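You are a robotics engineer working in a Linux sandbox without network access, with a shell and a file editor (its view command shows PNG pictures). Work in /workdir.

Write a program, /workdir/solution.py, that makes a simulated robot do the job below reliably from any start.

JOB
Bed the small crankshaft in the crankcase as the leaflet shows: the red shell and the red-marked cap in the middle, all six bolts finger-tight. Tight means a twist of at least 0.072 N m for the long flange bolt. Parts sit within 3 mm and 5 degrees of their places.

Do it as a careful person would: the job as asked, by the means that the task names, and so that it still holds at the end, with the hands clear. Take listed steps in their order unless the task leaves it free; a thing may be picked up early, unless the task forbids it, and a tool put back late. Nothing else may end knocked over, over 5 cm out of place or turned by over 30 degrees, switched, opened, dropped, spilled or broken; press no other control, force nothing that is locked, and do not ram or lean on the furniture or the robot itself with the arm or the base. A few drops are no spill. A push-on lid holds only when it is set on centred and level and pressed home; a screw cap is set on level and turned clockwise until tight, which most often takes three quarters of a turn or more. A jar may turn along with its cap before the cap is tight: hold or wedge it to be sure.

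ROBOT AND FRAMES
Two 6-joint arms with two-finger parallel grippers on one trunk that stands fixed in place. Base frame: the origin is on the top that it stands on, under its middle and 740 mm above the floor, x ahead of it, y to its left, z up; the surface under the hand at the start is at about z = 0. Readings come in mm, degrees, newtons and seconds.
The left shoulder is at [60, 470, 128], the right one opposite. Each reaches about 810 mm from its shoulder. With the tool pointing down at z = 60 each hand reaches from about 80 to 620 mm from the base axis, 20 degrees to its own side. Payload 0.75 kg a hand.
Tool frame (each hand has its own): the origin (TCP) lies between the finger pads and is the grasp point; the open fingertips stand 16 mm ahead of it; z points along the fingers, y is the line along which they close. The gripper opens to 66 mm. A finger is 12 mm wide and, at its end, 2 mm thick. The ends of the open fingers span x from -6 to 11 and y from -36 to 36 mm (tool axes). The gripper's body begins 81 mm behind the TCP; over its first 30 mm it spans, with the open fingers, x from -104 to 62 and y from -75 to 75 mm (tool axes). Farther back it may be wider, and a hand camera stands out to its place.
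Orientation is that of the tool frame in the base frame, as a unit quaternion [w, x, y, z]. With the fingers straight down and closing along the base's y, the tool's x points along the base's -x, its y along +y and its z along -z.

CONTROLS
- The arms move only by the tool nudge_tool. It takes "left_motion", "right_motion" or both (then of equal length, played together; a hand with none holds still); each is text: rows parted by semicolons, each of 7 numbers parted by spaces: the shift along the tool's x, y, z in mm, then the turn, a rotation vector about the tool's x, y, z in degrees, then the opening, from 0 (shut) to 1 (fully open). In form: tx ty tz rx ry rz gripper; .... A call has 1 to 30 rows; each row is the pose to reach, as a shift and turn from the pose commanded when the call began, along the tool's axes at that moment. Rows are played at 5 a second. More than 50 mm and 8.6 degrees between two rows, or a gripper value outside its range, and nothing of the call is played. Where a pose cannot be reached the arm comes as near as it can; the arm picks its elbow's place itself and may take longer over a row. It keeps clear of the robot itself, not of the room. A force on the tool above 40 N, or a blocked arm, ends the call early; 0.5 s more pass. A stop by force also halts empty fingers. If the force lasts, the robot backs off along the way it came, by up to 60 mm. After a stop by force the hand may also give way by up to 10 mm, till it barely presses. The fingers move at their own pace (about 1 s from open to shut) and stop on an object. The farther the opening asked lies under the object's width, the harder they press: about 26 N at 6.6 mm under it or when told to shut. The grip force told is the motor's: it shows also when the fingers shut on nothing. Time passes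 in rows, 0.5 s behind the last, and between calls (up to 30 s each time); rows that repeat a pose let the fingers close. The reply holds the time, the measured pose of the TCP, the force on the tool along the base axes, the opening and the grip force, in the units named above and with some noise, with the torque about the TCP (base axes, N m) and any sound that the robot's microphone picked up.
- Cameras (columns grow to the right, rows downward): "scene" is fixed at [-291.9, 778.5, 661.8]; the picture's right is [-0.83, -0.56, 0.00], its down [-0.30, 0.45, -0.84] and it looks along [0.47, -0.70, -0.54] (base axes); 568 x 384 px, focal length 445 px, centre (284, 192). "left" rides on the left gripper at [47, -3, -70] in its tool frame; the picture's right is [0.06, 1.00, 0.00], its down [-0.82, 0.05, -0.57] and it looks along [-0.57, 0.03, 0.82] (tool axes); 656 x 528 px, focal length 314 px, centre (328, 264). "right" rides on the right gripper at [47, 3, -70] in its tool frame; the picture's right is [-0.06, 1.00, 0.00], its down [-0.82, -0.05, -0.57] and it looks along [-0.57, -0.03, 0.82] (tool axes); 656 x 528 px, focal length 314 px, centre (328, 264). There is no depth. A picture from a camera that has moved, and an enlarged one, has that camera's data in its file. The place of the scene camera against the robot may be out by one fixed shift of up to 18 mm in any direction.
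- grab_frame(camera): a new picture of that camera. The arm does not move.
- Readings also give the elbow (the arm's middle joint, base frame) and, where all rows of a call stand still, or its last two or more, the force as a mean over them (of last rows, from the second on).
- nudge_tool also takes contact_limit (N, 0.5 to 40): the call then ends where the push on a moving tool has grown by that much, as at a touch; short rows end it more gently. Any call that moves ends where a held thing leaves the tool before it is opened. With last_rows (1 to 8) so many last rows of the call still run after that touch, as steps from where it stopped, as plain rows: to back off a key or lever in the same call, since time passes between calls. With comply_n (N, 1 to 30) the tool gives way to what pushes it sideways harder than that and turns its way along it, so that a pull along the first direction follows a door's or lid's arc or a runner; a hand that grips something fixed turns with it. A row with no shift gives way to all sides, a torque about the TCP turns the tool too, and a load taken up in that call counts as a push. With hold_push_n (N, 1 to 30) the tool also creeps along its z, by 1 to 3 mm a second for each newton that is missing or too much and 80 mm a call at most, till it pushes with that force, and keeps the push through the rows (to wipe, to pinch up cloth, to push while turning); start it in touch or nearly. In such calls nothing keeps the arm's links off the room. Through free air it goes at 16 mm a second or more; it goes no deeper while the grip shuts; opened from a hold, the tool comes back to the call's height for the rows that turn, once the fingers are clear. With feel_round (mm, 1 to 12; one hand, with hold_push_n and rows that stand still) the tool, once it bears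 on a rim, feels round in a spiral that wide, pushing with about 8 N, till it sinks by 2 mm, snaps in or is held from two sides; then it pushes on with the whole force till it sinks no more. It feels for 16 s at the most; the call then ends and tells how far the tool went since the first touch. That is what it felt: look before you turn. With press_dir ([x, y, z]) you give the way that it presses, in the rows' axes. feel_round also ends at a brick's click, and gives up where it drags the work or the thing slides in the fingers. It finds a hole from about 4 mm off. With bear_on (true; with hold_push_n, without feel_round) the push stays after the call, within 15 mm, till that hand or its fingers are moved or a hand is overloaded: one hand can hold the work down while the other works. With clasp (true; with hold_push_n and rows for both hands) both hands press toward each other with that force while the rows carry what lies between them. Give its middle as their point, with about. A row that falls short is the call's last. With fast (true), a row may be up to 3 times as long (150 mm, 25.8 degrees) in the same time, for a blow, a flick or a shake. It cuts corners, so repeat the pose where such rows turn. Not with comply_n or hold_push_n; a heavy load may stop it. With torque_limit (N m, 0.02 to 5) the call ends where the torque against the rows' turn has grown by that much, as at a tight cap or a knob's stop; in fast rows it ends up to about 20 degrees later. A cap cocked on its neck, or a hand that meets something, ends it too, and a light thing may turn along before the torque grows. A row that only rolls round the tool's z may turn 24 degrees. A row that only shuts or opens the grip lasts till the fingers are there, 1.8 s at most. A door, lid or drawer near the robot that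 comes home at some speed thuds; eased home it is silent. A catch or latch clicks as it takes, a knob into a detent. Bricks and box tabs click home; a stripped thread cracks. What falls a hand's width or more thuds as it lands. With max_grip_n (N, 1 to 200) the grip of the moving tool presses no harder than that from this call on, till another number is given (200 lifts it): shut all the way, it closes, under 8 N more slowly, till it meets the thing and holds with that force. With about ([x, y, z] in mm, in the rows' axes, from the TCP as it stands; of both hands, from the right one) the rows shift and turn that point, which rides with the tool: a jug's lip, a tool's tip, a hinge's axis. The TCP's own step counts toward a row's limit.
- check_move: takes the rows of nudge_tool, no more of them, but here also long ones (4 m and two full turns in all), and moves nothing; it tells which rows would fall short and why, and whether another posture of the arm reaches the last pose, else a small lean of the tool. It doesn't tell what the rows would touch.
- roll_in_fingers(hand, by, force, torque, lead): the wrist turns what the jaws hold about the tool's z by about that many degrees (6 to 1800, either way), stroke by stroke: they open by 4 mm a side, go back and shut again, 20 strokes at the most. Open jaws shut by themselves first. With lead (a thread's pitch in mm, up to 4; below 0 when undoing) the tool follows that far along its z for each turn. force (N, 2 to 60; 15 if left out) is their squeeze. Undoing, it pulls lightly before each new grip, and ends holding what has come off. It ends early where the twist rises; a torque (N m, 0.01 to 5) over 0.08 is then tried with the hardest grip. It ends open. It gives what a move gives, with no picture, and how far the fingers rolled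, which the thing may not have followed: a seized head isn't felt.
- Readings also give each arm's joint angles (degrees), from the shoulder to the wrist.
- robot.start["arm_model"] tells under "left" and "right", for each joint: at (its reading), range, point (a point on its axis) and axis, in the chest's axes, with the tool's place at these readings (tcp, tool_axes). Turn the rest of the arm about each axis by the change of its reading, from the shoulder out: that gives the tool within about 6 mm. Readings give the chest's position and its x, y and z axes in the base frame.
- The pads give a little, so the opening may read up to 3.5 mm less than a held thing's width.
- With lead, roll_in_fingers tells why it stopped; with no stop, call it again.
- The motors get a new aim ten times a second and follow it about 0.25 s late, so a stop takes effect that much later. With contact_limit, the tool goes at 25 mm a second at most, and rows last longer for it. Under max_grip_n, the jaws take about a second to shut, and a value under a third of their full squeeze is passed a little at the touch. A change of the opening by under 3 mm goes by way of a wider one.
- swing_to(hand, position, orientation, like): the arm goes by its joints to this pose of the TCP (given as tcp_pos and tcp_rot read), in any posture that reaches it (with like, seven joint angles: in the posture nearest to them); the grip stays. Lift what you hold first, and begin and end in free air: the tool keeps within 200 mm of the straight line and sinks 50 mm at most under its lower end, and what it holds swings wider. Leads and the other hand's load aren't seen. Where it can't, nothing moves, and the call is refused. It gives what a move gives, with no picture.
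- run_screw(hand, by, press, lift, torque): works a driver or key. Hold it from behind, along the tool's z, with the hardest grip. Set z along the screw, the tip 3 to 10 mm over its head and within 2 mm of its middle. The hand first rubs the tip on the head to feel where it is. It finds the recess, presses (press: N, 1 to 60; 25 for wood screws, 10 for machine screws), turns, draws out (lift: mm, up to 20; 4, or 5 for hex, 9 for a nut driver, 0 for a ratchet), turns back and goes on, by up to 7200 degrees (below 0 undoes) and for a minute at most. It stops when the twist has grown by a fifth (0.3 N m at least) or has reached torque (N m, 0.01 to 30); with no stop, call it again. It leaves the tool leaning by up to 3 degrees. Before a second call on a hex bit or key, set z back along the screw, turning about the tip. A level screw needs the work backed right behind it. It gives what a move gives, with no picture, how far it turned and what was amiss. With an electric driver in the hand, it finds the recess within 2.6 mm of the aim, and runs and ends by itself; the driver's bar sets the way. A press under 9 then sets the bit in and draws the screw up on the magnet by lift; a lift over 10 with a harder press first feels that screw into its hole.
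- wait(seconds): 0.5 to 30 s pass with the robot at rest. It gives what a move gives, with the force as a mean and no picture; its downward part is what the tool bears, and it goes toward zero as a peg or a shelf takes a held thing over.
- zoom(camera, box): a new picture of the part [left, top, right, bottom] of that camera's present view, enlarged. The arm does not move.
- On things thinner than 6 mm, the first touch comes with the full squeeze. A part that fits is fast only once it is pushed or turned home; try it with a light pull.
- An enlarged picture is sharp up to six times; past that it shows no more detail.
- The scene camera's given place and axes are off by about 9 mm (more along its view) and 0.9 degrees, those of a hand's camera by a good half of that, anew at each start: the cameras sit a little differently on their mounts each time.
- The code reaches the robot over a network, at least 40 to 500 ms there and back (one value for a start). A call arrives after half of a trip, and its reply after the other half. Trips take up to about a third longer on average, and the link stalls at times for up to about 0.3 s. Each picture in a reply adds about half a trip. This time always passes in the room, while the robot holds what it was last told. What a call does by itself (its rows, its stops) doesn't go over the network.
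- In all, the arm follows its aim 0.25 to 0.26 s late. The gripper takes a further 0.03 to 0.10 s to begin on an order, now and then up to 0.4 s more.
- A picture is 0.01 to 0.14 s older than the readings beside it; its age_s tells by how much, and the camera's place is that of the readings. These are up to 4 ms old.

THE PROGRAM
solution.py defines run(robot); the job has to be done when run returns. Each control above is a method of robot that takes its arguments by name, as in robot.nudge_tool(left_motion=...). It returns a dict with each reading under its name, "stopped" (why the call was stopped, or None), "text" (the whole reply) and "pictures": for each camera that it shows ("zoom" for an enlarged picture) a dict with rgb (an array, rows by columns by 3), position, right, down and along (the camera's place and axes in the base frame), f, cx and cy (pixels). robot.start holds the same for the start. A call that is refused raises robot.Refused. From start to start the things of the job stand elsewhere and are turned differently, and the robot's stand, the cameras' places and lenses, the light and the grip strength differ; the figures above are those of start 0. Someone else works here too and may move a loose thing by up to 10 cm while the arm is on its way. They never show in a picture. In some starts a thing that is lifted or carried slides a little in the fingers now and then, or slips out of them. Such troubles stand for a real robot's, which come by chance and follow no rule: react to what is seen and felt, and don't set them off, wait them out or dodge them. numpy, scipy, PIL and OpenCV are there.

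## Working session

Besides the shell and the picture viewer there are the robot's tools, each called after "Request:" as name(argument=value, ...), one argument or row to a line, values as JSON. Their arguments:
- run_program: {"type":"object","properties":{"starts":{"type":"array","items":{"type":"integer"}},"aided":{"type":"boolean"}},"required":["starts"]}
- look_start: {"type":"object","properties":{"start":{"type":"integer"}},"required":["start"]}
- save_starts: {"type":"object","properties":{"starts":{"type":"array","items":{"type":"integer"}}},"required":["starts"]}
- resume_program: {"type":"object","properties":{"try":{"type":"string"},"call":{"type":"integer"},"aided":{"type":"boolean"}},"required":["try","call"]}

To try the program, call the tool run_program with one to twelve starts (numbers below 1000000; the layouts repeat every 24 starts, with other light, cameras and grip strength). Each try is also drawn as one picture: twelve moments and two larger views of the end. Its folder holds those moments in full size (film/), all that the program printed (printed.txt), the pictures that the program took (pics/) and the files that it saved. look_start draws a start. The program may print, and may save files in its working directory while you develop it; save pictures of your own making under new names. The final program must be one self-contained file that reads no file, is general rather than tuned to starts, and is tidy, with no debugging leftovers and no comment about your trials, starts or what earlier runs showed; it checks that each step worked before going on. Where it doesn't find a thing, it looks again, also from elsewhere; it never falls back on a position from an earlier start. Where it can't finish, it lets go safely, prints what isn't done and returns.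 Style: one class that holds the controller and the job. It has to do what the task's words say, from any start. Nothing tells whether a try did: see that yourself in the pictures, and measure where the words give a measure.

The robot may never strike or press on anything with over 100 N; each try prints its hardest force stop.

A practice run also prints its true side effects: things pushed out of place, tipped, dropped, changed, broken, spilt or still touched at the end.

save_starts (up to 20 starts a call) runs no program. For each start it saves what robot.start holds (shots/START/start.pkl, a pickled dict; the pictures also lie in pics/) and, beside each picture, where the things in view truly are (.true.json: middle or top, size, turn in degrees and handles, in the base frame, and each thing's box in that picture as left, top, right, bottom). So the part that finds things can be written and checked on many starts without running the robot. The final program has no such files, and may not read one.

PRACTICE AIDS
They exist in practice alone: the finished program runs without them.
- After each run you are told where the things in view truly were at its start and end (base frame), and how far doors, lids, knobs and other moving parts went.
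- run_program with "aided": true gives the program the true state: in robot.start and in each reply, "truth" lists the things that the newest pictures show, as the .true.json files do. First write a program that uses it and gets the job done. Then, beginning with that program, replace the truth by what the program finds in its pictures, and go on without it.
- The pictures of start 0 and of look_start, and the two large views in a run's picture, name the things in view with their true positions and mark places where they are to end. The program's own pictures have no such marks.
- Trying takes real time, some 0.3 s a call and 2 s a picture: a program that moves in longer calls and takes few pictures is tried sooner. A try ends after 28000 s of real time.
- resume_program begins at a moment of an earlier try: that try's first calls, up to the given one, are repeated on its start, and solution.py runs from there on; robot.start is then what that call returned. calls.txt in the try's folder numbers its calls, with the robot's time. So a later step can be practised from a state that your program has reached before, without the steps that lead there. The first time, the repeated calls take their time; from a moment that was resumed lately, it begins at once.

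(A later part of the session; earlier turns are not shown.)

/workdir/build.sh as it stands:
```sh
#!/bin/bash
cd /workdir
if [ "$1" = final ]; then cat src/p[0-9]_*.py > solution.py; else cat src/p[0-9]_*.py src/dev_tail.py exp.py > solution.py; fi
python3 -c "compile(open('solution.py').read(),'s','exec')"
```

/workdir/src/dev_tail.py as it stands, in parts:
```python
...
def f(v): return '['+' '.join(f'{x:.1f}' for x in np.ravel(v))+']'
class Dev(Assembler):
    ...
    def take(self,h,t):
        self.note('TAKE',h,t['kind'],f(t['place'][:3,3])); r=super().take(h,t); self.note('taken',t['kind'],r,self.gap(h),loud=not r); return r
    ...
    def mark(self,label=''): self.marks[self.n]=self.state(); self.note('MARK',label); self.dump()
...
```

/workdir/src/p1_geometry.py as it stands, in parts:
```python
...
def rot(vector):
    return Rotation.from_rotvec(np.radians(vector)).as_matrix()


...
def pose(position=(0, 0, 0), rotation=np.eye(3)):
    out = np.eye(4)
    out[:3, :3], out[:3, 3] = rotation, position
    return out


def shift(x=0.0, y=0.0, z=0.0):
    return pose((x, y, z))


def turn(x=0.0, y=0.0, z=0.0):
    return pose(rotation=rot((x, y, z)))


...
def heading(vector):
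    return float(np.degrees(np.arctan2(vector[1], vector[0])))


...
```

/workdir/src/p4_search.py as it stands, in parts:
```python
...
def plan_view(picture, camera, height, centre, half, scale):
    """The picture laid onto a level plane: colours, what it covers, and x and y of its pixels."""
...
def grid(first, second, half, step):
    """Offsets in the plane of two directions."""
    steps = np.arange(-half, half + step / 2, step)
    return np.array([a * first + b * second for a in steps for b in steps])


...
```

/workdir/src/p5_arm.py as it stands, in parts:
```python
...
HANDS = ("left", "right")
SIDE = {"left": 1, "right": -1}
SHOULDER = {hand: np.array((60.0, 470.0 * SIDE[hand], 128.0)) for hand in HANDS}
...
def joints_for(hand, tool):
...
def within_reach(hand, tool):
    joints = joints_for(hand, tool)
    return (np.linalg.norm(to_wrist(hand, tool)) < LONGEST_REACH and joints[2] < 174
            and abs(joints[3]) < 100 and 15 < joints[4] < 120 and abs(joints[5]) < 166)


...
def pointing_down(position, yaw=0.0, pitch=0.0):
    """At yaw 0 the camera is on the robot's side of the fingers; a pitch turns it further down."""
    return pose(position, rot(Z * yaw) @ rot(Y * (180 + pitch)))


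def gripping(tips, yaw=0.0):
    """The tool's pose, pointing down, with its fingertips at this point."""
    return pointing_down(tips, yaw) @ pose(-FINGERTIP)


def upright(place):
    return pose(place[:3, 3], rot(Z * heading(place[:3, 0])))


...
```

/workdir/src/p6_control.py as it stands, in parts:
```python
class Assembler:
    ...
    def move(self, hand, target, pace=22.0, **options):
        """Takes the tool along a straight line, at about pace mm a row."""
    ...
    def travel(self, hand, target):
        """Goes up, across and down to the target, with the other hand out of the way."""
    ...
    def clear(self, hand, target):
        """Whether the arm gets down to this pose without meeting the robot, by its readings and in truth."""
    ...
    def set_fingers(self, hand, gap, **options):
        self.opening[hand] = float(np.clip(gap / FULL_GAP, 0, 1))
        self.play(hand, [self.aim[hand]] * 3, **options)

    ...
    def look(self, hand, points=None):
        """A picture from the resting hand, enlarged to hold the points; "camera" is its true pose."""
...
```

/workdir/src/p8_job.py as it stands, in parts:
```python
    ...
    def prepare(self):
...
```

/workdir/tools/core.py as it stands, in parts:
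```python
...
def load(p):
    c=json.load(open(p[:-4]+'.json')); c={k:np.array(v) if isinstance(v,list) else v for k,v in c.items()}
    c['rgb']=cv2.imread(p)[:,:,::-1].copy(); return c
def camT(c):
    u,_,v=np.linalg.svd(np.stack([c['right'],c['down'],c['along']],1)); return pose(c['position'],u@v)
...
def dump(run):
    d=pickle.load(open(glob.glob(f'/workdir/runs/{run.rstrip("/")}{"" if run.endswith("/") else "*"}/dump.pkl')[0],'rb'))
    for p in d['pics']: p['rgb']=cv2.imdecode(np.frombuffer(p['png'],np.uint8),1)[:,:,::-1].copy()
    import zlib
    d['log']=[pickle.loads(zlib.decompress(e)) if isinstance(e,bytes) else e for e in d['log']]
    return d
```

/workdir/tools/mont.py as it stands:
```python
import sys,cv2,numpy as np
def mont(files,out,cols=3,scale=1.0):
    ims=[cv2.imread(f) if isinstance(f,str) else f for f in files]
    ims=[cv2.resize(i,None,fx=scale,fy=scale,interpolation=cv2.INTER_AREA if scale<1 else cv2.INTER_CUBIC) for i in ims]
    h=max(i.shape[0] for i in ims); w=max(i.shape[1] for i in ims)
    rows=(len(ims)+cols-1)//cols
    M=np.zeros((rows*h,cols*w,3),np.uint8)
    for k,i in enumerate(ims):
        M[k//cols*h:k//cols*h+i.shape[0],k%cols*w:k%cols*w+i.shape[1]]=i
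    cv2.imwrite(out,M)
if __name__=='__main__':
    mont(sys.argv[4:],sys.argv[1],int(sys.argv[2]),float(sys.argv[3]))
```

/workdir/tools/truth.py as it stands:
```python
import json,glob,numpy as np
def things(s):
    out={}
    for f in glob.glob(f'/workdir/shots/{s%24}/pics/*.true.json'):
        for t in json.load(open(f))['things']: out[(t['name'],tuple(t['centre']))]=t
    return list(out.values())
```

View /workdir/view/a.png

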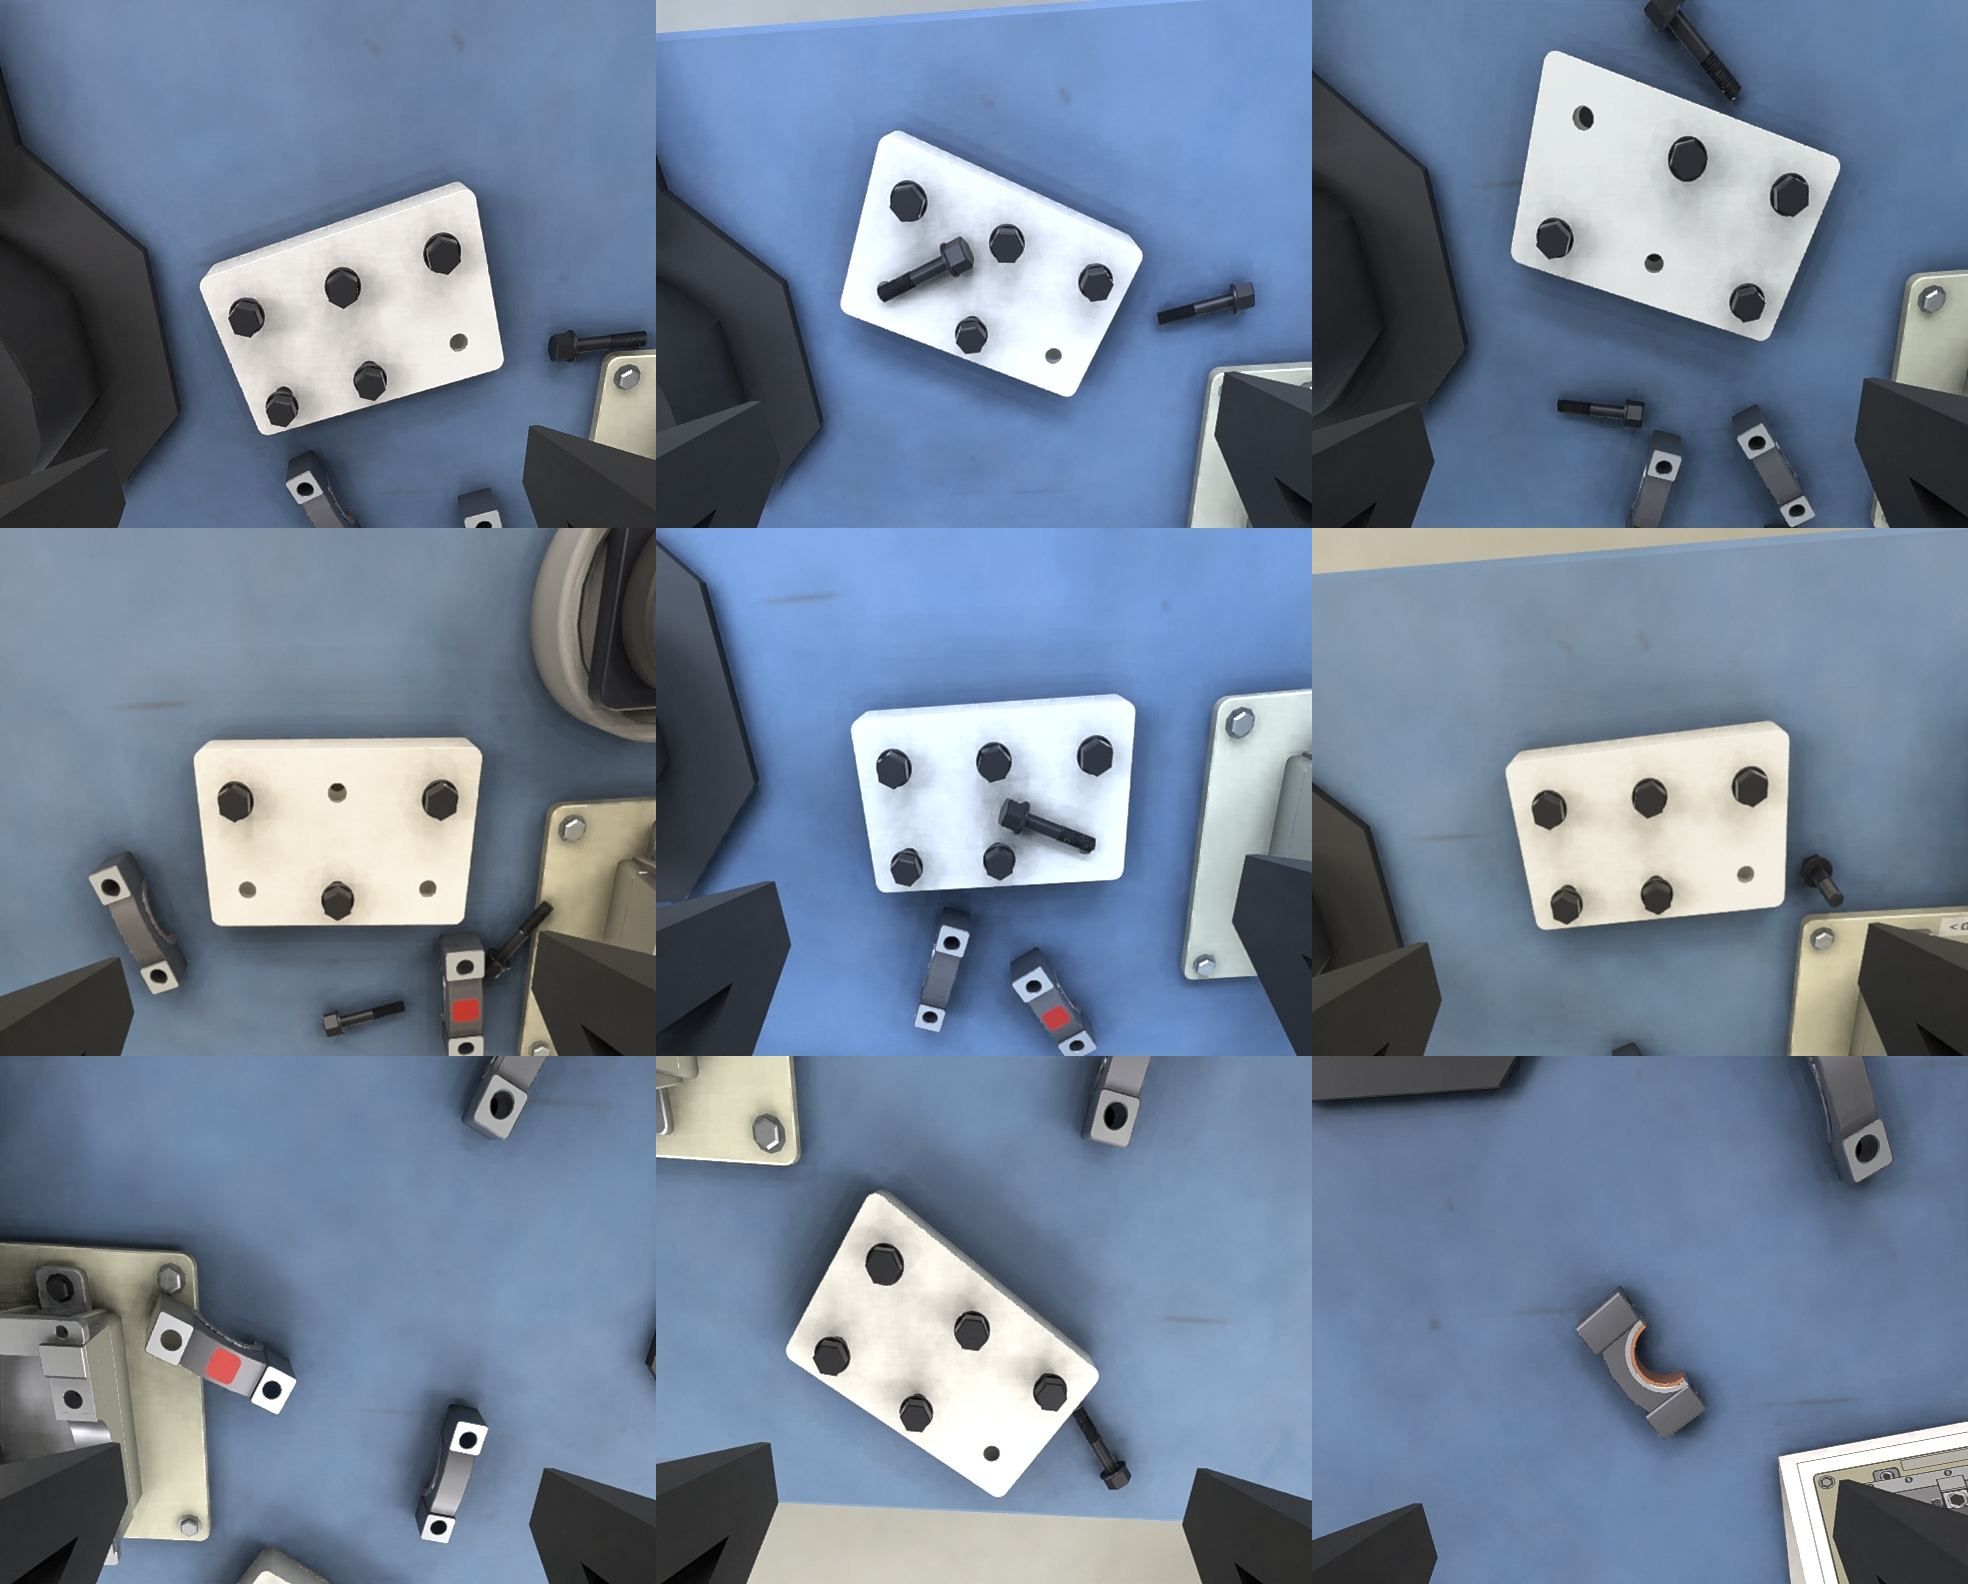

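```bash
cd /workdir && cat > /tmp/a.py <<'E'
import sys; sys.path.insert(0,'tools')
from core import *
ims=[]
for s in(0,11,13,16,18,21):
    c=load(f'shots/{s}/pics/000_scene.png') if glob.glob(f'shots/{s}/pics/000_scene.png') else load(sorted(glob.glob(f'shots/{s}/pics/*scene.png'))[0])
    col,cov,xs,ys=plan_view(c,camT(c),0,(250,0),750,0.42)
    im=(col*cov[...,None]).astype(np.uint8)[:,:,::-1].copy()
    for x in range(-200,801,200):
        for y in range(-600,601,200): cv2.drawMarker(im,(int((x+500)*.42),int((y+750)*.42)),(0,255,255) if x or y else (0,0,255),0,6)
    ims.append(im[::-1])
cv2.imwrite('view/a.png',np.vstack([np.hstack(ims[:3]),np.hstack(ims[3:])]))
E
rm -f view/a.png; python3 /tmp/a.py; python3 - <<'E'
import sys; sys.path.insert(0,'/workdir/tools')
import os; os.chdir('/workdir')
from truth import things
from collections import defaultdict
o=defaultdict(list)
for s in range(24):
    for t in things(s):
        if not any(w in t['name'] for w in('shell','cap','bolt','crank')): o[t['name']].append((s,[int(v) for v in t['centre'][:2]],int(t['yaw']))); o[t['name']+' size']=t['size']
for k,v in o.items(): print(k,v)
E
```

```text
grey bench bin [(0, [590, 450], -94), (1, [590, 450], -94), (2, [590, 450], -94), (4, [590, 450], -94), (5, [590, 450], -94), (6, [590, 450], -94), (12, [590, 450], -94), (14, [590, 500], -94), (15, [590, 450], -94), (17, [590, 450], -94), (18, [590, 450], -94), (20, [590, 500], -94), (21, [590, 450], -94), (23, [590, 450], -94)]
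grey bench bin size [200.0, 140.0, 75.0]
leaflet [(0, [430, -146], -98), (1, [469, -54], -91), (2, [398, -81], -82), (3, [460, 7], -103), (4, [450, -66], -105), (5, [463, -107], -91), (6, [477, -72], -76), (7, [446, 65], -94), (8, [475, 191], -84), (9, [403, -57], -89), (10, [455, 44], -76), (12, [444, -44], -73), (13, [464, -31], -92), (14, [417, -90], -88), (18, [405, 85], -99), (19, [463, -11], -94), (20, [385, 105], -96), (21, [422, -83], -75), (22, [489, 5], -106), (23, [416, 111], -92)]
leaflet size [420.0, 193.0, 265.0]
```

View /workdir/view/a.png

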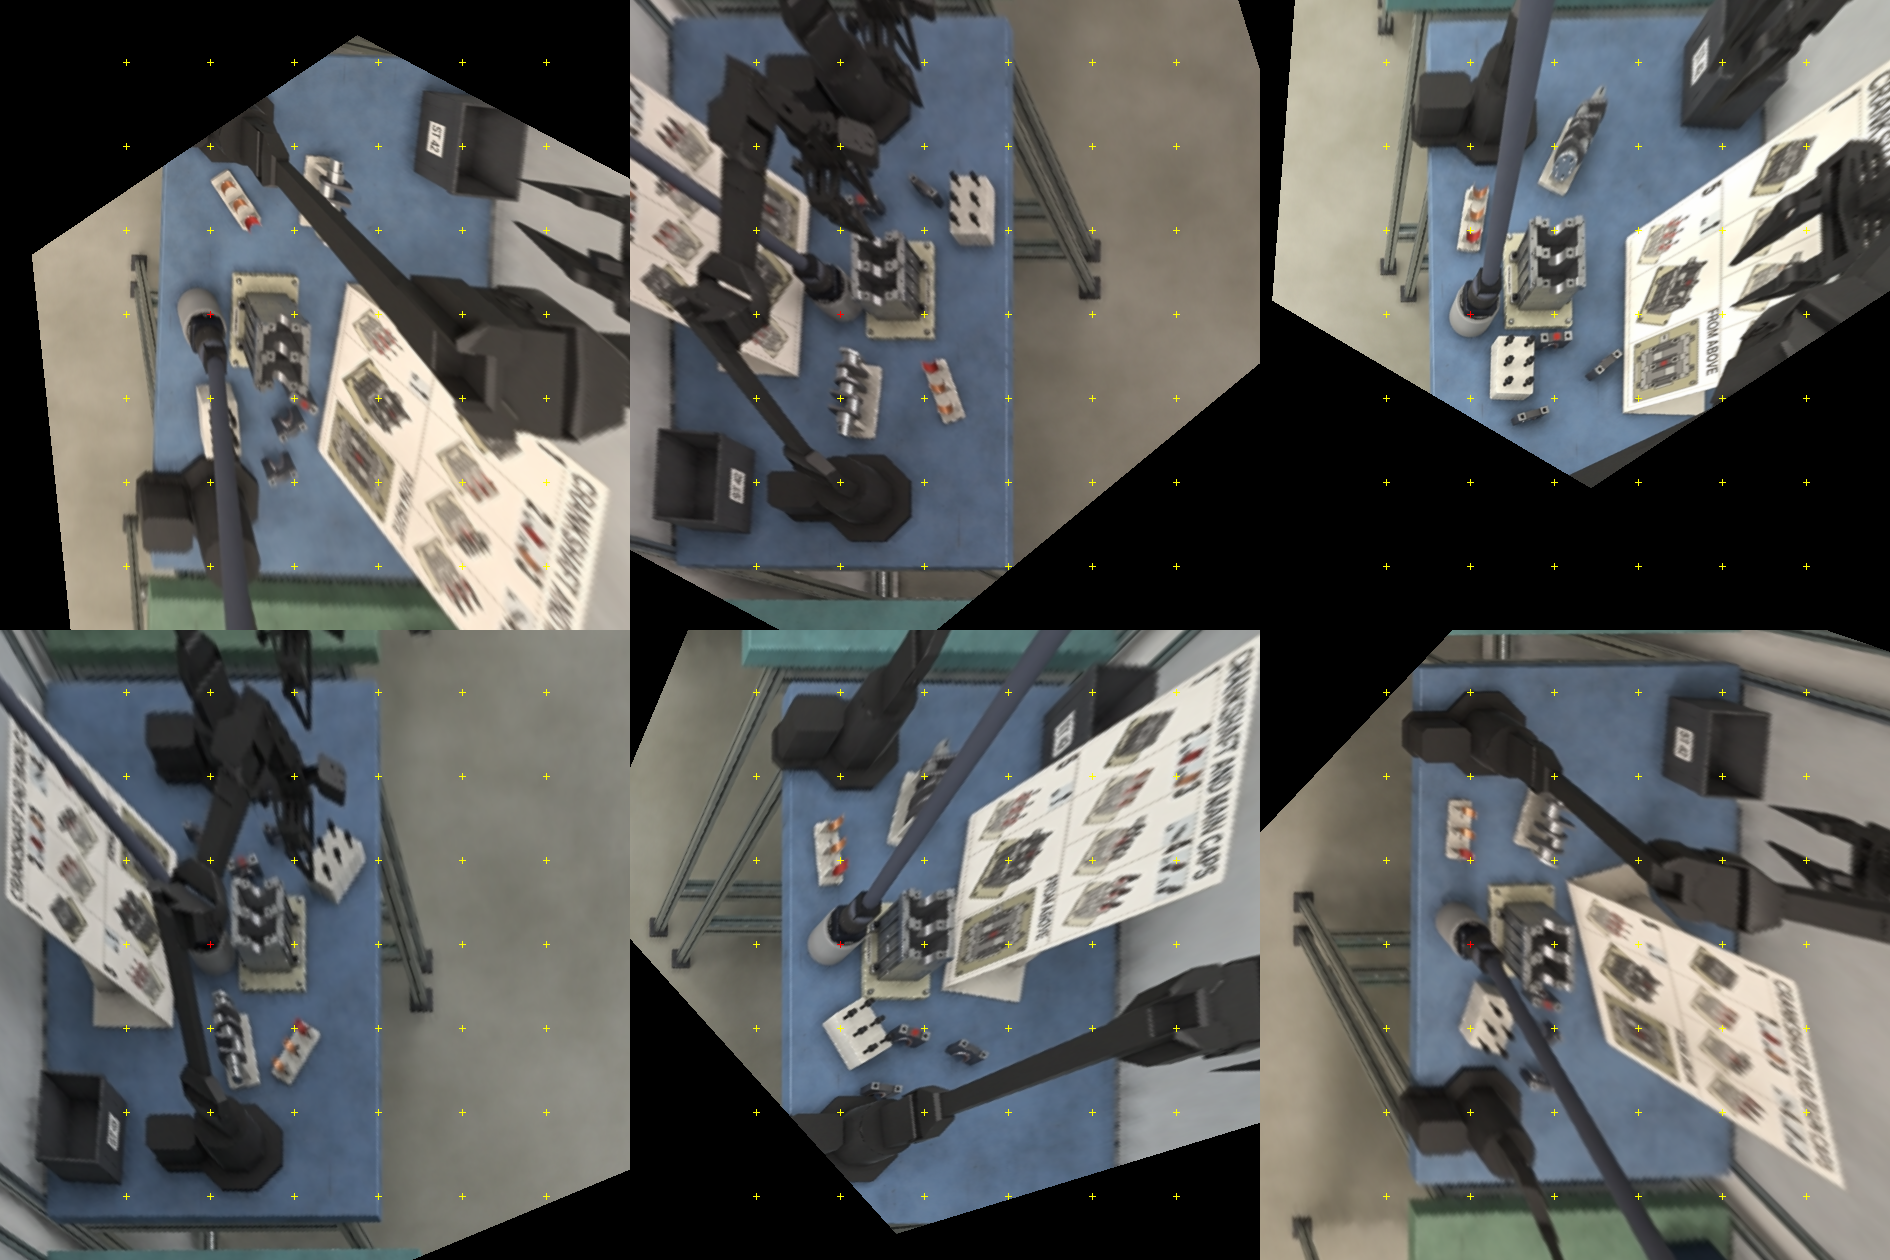

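```bash
cd /workdir
cat > exp.py <<'E'
def experiment(d):
    d.prepare(); d.mark('prepared')
    caps=[t for t in d.things if 'cap' in t['kind']]
    h='right'; cap=min(caps,key=lambda t:np.linalg.norm(t['place'][:3,3]-SHOULDER[h]))
    print(f(cap['place'][:3,3]),heading(cap['place'][:3,0]))
    P=upright(cap['place']); out=np.sign((P[:3,3]-SHOULDER[h])@P[:3,0])
    for along in(0,26):
      for yaw in(0,180):
        row=[]
        for lean in(-30,0,15,25,35,45):
            T=P@shift(along*out,0,20)@turn(y=lean*out)@gripping((0,0,0),yaw)
            row.append('reach' if not within_reach(h,T) else d.clear(h,T))
        print(along,yaw,row)
    for h in HANDS:
      s=SIDE[h]
      for x,y in((290,460),(330,480)):
        for az in(60,90,120,-60,-90,30,-30):
          row=[]
          for yaw in(0,180):
            T=pose((x,y*s,8),rot(Z*az*s))@turn(y=45)@gripping((0,0,0),yaw)
            row.append((f(joints_for(h,T)[3:]),'reach' if not within_reach(h,T) else d.clear(h,T)))
          if h=='left': print(x,y,az,row)
    # shells dropped on the bench for pictures
    h='left'
    for k,part in enumerate([t for t in d.things if 'shell' in t['kind'] and t['in']]):
        try:
            if not any(d.take(h,part) for _ in range(3)): continue
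        except RuntimeError: continue
        T=pose((300+20*k,380+60*k,(50,45,70)[k]),rot(Z*90))@[turn(y=-60),turn(x=50),turn(y=40,x=30)][k]@gripping((0,0,0),0)
        d.travel(h,T); d.set_fingers(h,66); d.move(h,shift(z=100)@T); d.things=[t for t in d.things if t is not part]
    d.mark('scattered')
    for x,y,z in((300,440,280),(300,440,150),(340,480,150)):
        d.travel(h,pointing_down((x,y,z))); d.look(h,(x+30,y,0)+grid(X,Y,z*.45,z*.9)); d.pics[-1]['tag']=('shell',)
E
./build.sh
```

```text
(no output)
```

Request:
run_program(
  starts=[42,21],
  aided=true,
)

```text
start 42: the program ran to its end; ended at 359 s after 235 calls; force stops 0; side effects: none; picture: runs/037_start42/film.png
truly, at the start (base frame, mm): small crankshaft middle [201.0, 326.0, 42.0], turned -105.0 degrees; copper bearing shell middle [-8.0, 265.0, 21.0], turned -84.0 degrees; narrow main cap middle [322.0, -266.0, 14.0], turned -119.0 degrees; red bearing shell middle [3.0, 161.0, 21.0], turned -84.0 degrees; wide main cap middle [181.0, -228.0, 14.0], turned -107.0 degrees; copper bearing shell middle [-2.0, 213.0, 21.0], turned -84.0 degrees; narrow main cap middle [115.0, -356.0, 14.0], turned -97.0 degrees; long flange bolt middle [13.0, -197.0, 29.0], turned -59.0 degrees; long flange bolt middle [52.0, -173.0, 29.0], turned -59.0 degrees; long flange bolt middle [36.0, -236.0, 29.0], turned -59.0 degrees; long flange bolt middle [76.0, -213.0, 29.0], turned -59.0 degrees; long flange bolt middle [60.0, -276.0, 29.0], turned -59.0 degrees; long flange bolt middle [99.0, -252.0, 29.0], turned -59.0 degrees; crankshaft holder middle [199.0, 317.0, 19.0], turned -105.0 degrees; grey bench bin middle [590.0, 450.0, 38.0], turned -94.0 degrees
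truly, at the end (base frame, mm): small crankshaft middle [201.0, 326.0, 42.0], turned -105.0 degrees; copper bearing shell middle [376.0, 438.0, 8.0], turned -123.0 degrees; narrow main cap middle [322.0, -266.0, 14.0], turned -119.0 degrees; red bearing shell middle [300.0, 460.0, 8.0], turned 26.0 degrees; wide main cap middle [181.0, -228.0, 14.0], turned -107.0 degrees; copper bearing shell middle [303.0, 431.0, 8.0], turned -83.0 degrees; narrow main cap middle [115.0, -356.0, 14.0], turned -97.0 degrees; long flange bolt middle [13.0, -197.0, 29.0], turned -59.0 degrees; long flange bolt middle [52.0, -173.0, 29.0], turned -59.0 degrees; long flange bolt middle [36.0, -236.0, 29.0], turned -59.0 degrees; long flange bolt middle [76.0, -213.0, 29.0], turned -59.0 degrees; long flange bolt middle [60.0, -276.0, 29.0], turned -59.0 degrees; long flange bolt middle [99.0, -252.0, 29.0], turned -59.0 degrees; long bolt holder middle [56.0, -225.0, 15.0], turned -59.0 degrees; crankshaft holder middle [199.0, 317.0, 19.0], turned -105.0 degrees; grey bench bin middle [590.0, 450.0, 38.0], turned -94.0 degrees
[123.8 -353.6 0.5] 173.35604878039544
0 0 [False, False, False, False, False, False]
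0 180 [False, False, False, False, False, False]
26 0 [False, False, False, False, False, False]
26 180 [False, False, False, False, False, False]
290 460 60 [('[-26.5 77.4 -22.8]', True), ('[-26.8 77.7 156.8]', True)]
290 460 90 [('[-40.7 66.6 -29.4]', True), ('[-41.0 66.8 149.7]', True)]
290 460 120 [('[-59.3 54.3 -32.8]', True), ('[-59.4 54.5 145.6]', True)]
290 460 -60 [('[24.3 79.0 21.3]', True), ('[24.6 79.2 -158.3]', True)]
290 460 -90 [('[38.2 68.5 28.6]', True), ('[38.4 68.8 -150.7]', True)]
290 460 30 [('[-13.7 85.3 -12.9]', True), ('[-13.8 85.5 166.9]', 'reach')]
290 460 -30 [('[11.6 86.2 11.0]', True), ('[11.7 86.4 -168.8]', 'reach')]
330 480 60 [('[-25.8 81.8 -24.5]', True), ('[-26.0 82.0 155.1]', True)]
330 480 90 [('[-40.2 69.4 -32.7]', True), ('[-40.4 69.6 146.6]', True)]
330 480 120 [('[-59.0 55.0 -36.8]', True), ('[-59.1 55.1 141.9]', True)]
330 480 -60 [('[27.7 80.2 25.9]', True), ('[27.9 80.4 -153.7]', True)]
330 480 -90 [('[42.4 67.4 33.5]', True), ('[42.7 67.6 -145.7]', True)]
330 480 30 [('[-12.5 90.4 -12.9]', True), ('[-12.6 90.5 167.0]', 'reach')]
330 480 -30 [('[14.4 89.5 14.7]', True), ('[14.5 89.6 -165.1]', True)]
real 213 cpu 33 MB 259

start 21: the program ran to its end; ended at 355 s after 251 calls; force stops 0; side effects: none; picture: runs/037_start21/film.png
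truly, at the start (base frame, mm): small crankshaft middle [202.0, 277.0, 42.0], turned -106.0 degrees; copper bearing shell middle [6.0, 285.0, 21.0], turned -93.0 degrees; narrow main cap middle [210.0, -279.0, 14.0], turned -64.0 degrees; red bearing shell middle [1.0, 181.0, 21.0], turned -93.0 degrees; wide main cap middle [204.0, -184.0, 14.0], turned -104.0 degrees; copper bearing shell middle [3.0, 233.0, 21.0], turned -93.0 degrees; narrow main cap middle [201.0, -391.0, 14.0], turned -102.0 degrees; crankshaft holder middle [200.0, 268.0, 19.0], turned -106.0 degrees; long bolt holder middle [72.0, -226.0, 15.0], turned -107.0 degrees; grey bench bin middle [590.0, 450.0, 38.0], turned -94.0 degrees; leaflet middle [422.0, -83.0, 133.0], turned -75.0 degrees
truly, at the end (base frame, mm): small crankshaft middle [202.0, 277.0, 42.0], turned -106.0 degrees; copper bearing shell middle [280.0, 416.0, 8.0], turned 79.0 degrees; narrow main cap middle [210.0, -279.0, 14.0], turned -64.0 degrees; red bearing shell middle [288.0, 392.0, 8.0], turned 61.0 degrees; wide main cap middle [204.0, -184.0, 14.0], turned -104.0 degrees; copper bearing shell middle [313.0, 449.0, 8.0], turned 70.0 degrees; narrow main cap middle [201.0, -391.0, 14.0], turned -102.0 degrees; long flange bolt middle [107.0, -189.0, 29.0], turned -107.0 degrees; long flange bolt middle [94.0, -233.0, 29.0], turned -107.0 degrees; long flange bolt middle [80.0, -277.0, 29.0], turned -107.0 degrees; long bolt holder middle [72.0, -226.0, 15.0], turned -107.0 degrees; grey bench bin middle [590.0, 450.0, 38.0], turned -94.0 degrees; crankshaft holder middle [200.0, 268.0, 19.0], turned -106.0 degrees; leaflet middle [422.0, -83.0, 133.0], turned -75.0 degrees; shell holder middle [3.0, 233.0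, 12.0], turned -93.0 degrees
[199.3 -391.9 0.2] 167.80827686243094
0 0 [False, False, True, True, True, 'reach']
0 180 [False, False, True, True, True, True]
26 0 [False, True, True, True, True, 'reach']
26 180 [False, True, True, True, True, True]
290 460 60 [('[-26.5 77.4 -22.8]', True), ('[-26.8 77.7 156.8]', True)]
290 460 90 [('[-40.7 66.6 -29.4]', True), ('[-41.0 66.8 149.7]', True)]
290 460 120 [('[-59.3 54.3 -32.8]', True), ('[-59.4 54.5 145.6]', True)]
290 460 -60 [('[24.3 79.0 21.3]', True), ('[24.6 79.2 -158.3]', True)]
290 460 -90 [('[38.2 68.5 28.6]', True), ('[38.4 68.8 -150.7]', True)]
290 460 30 [('[-13.7 85.3 -12.9]', True), ('[-13.8 85.5 166.9]', 'reach')]
290 460 -30 [('[11.6 86.2 11.0]', True), ('[11.7 86.4 -168.8]', 'reach')]
330 480 60 [('[-25.8 81.8 -24.5]', True), ('[-26.0 82.0 155.1]', True)]
330 480 90 [('[-40.2 69.4 -32.7]', True), ('[-40.4 69.6 146.6]', True)]
330 480 120 [('[-59.0 55.0 -36.8]', True), ('[-59.1 55.1 141.9]', True)]
330 480 -60 [('[27.7 80.2 25.9]', True), ('[27.9 80.4 -153.7]', True)]
330 480 -90 [('[42.4 67.4 33.5]', True), ('[42.7 67.6 -145.7]', True)]
330 480 30 [('[-12.5 90.4 -12.9]', True), ('[-12.6 90.5 167.0]', 'reach')]
330 480 -30 [('[14.4 89.5 14.7]', True), ('[14.5 89.6 -165.1]', True)]
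real 208 cpu 30 MB 258
```

```bash
cd /workdir
cat > /tmp/a.py <<'E'
import sys; sys.path.insert(0,'tools')
from core import *
ims=[]
for s in(42,21):
    d=dump(f'037_start{s}/'); ims.append(np.hstack([p['rgb'][:,:,::-1] for p in d['pics'] if p.get('tag')]))
cv2.imwrite('view/a.png',np.vstack(ims))
E
rm -f view/a.png; python3 /tmp/a.py
```

```text
(no output)
```

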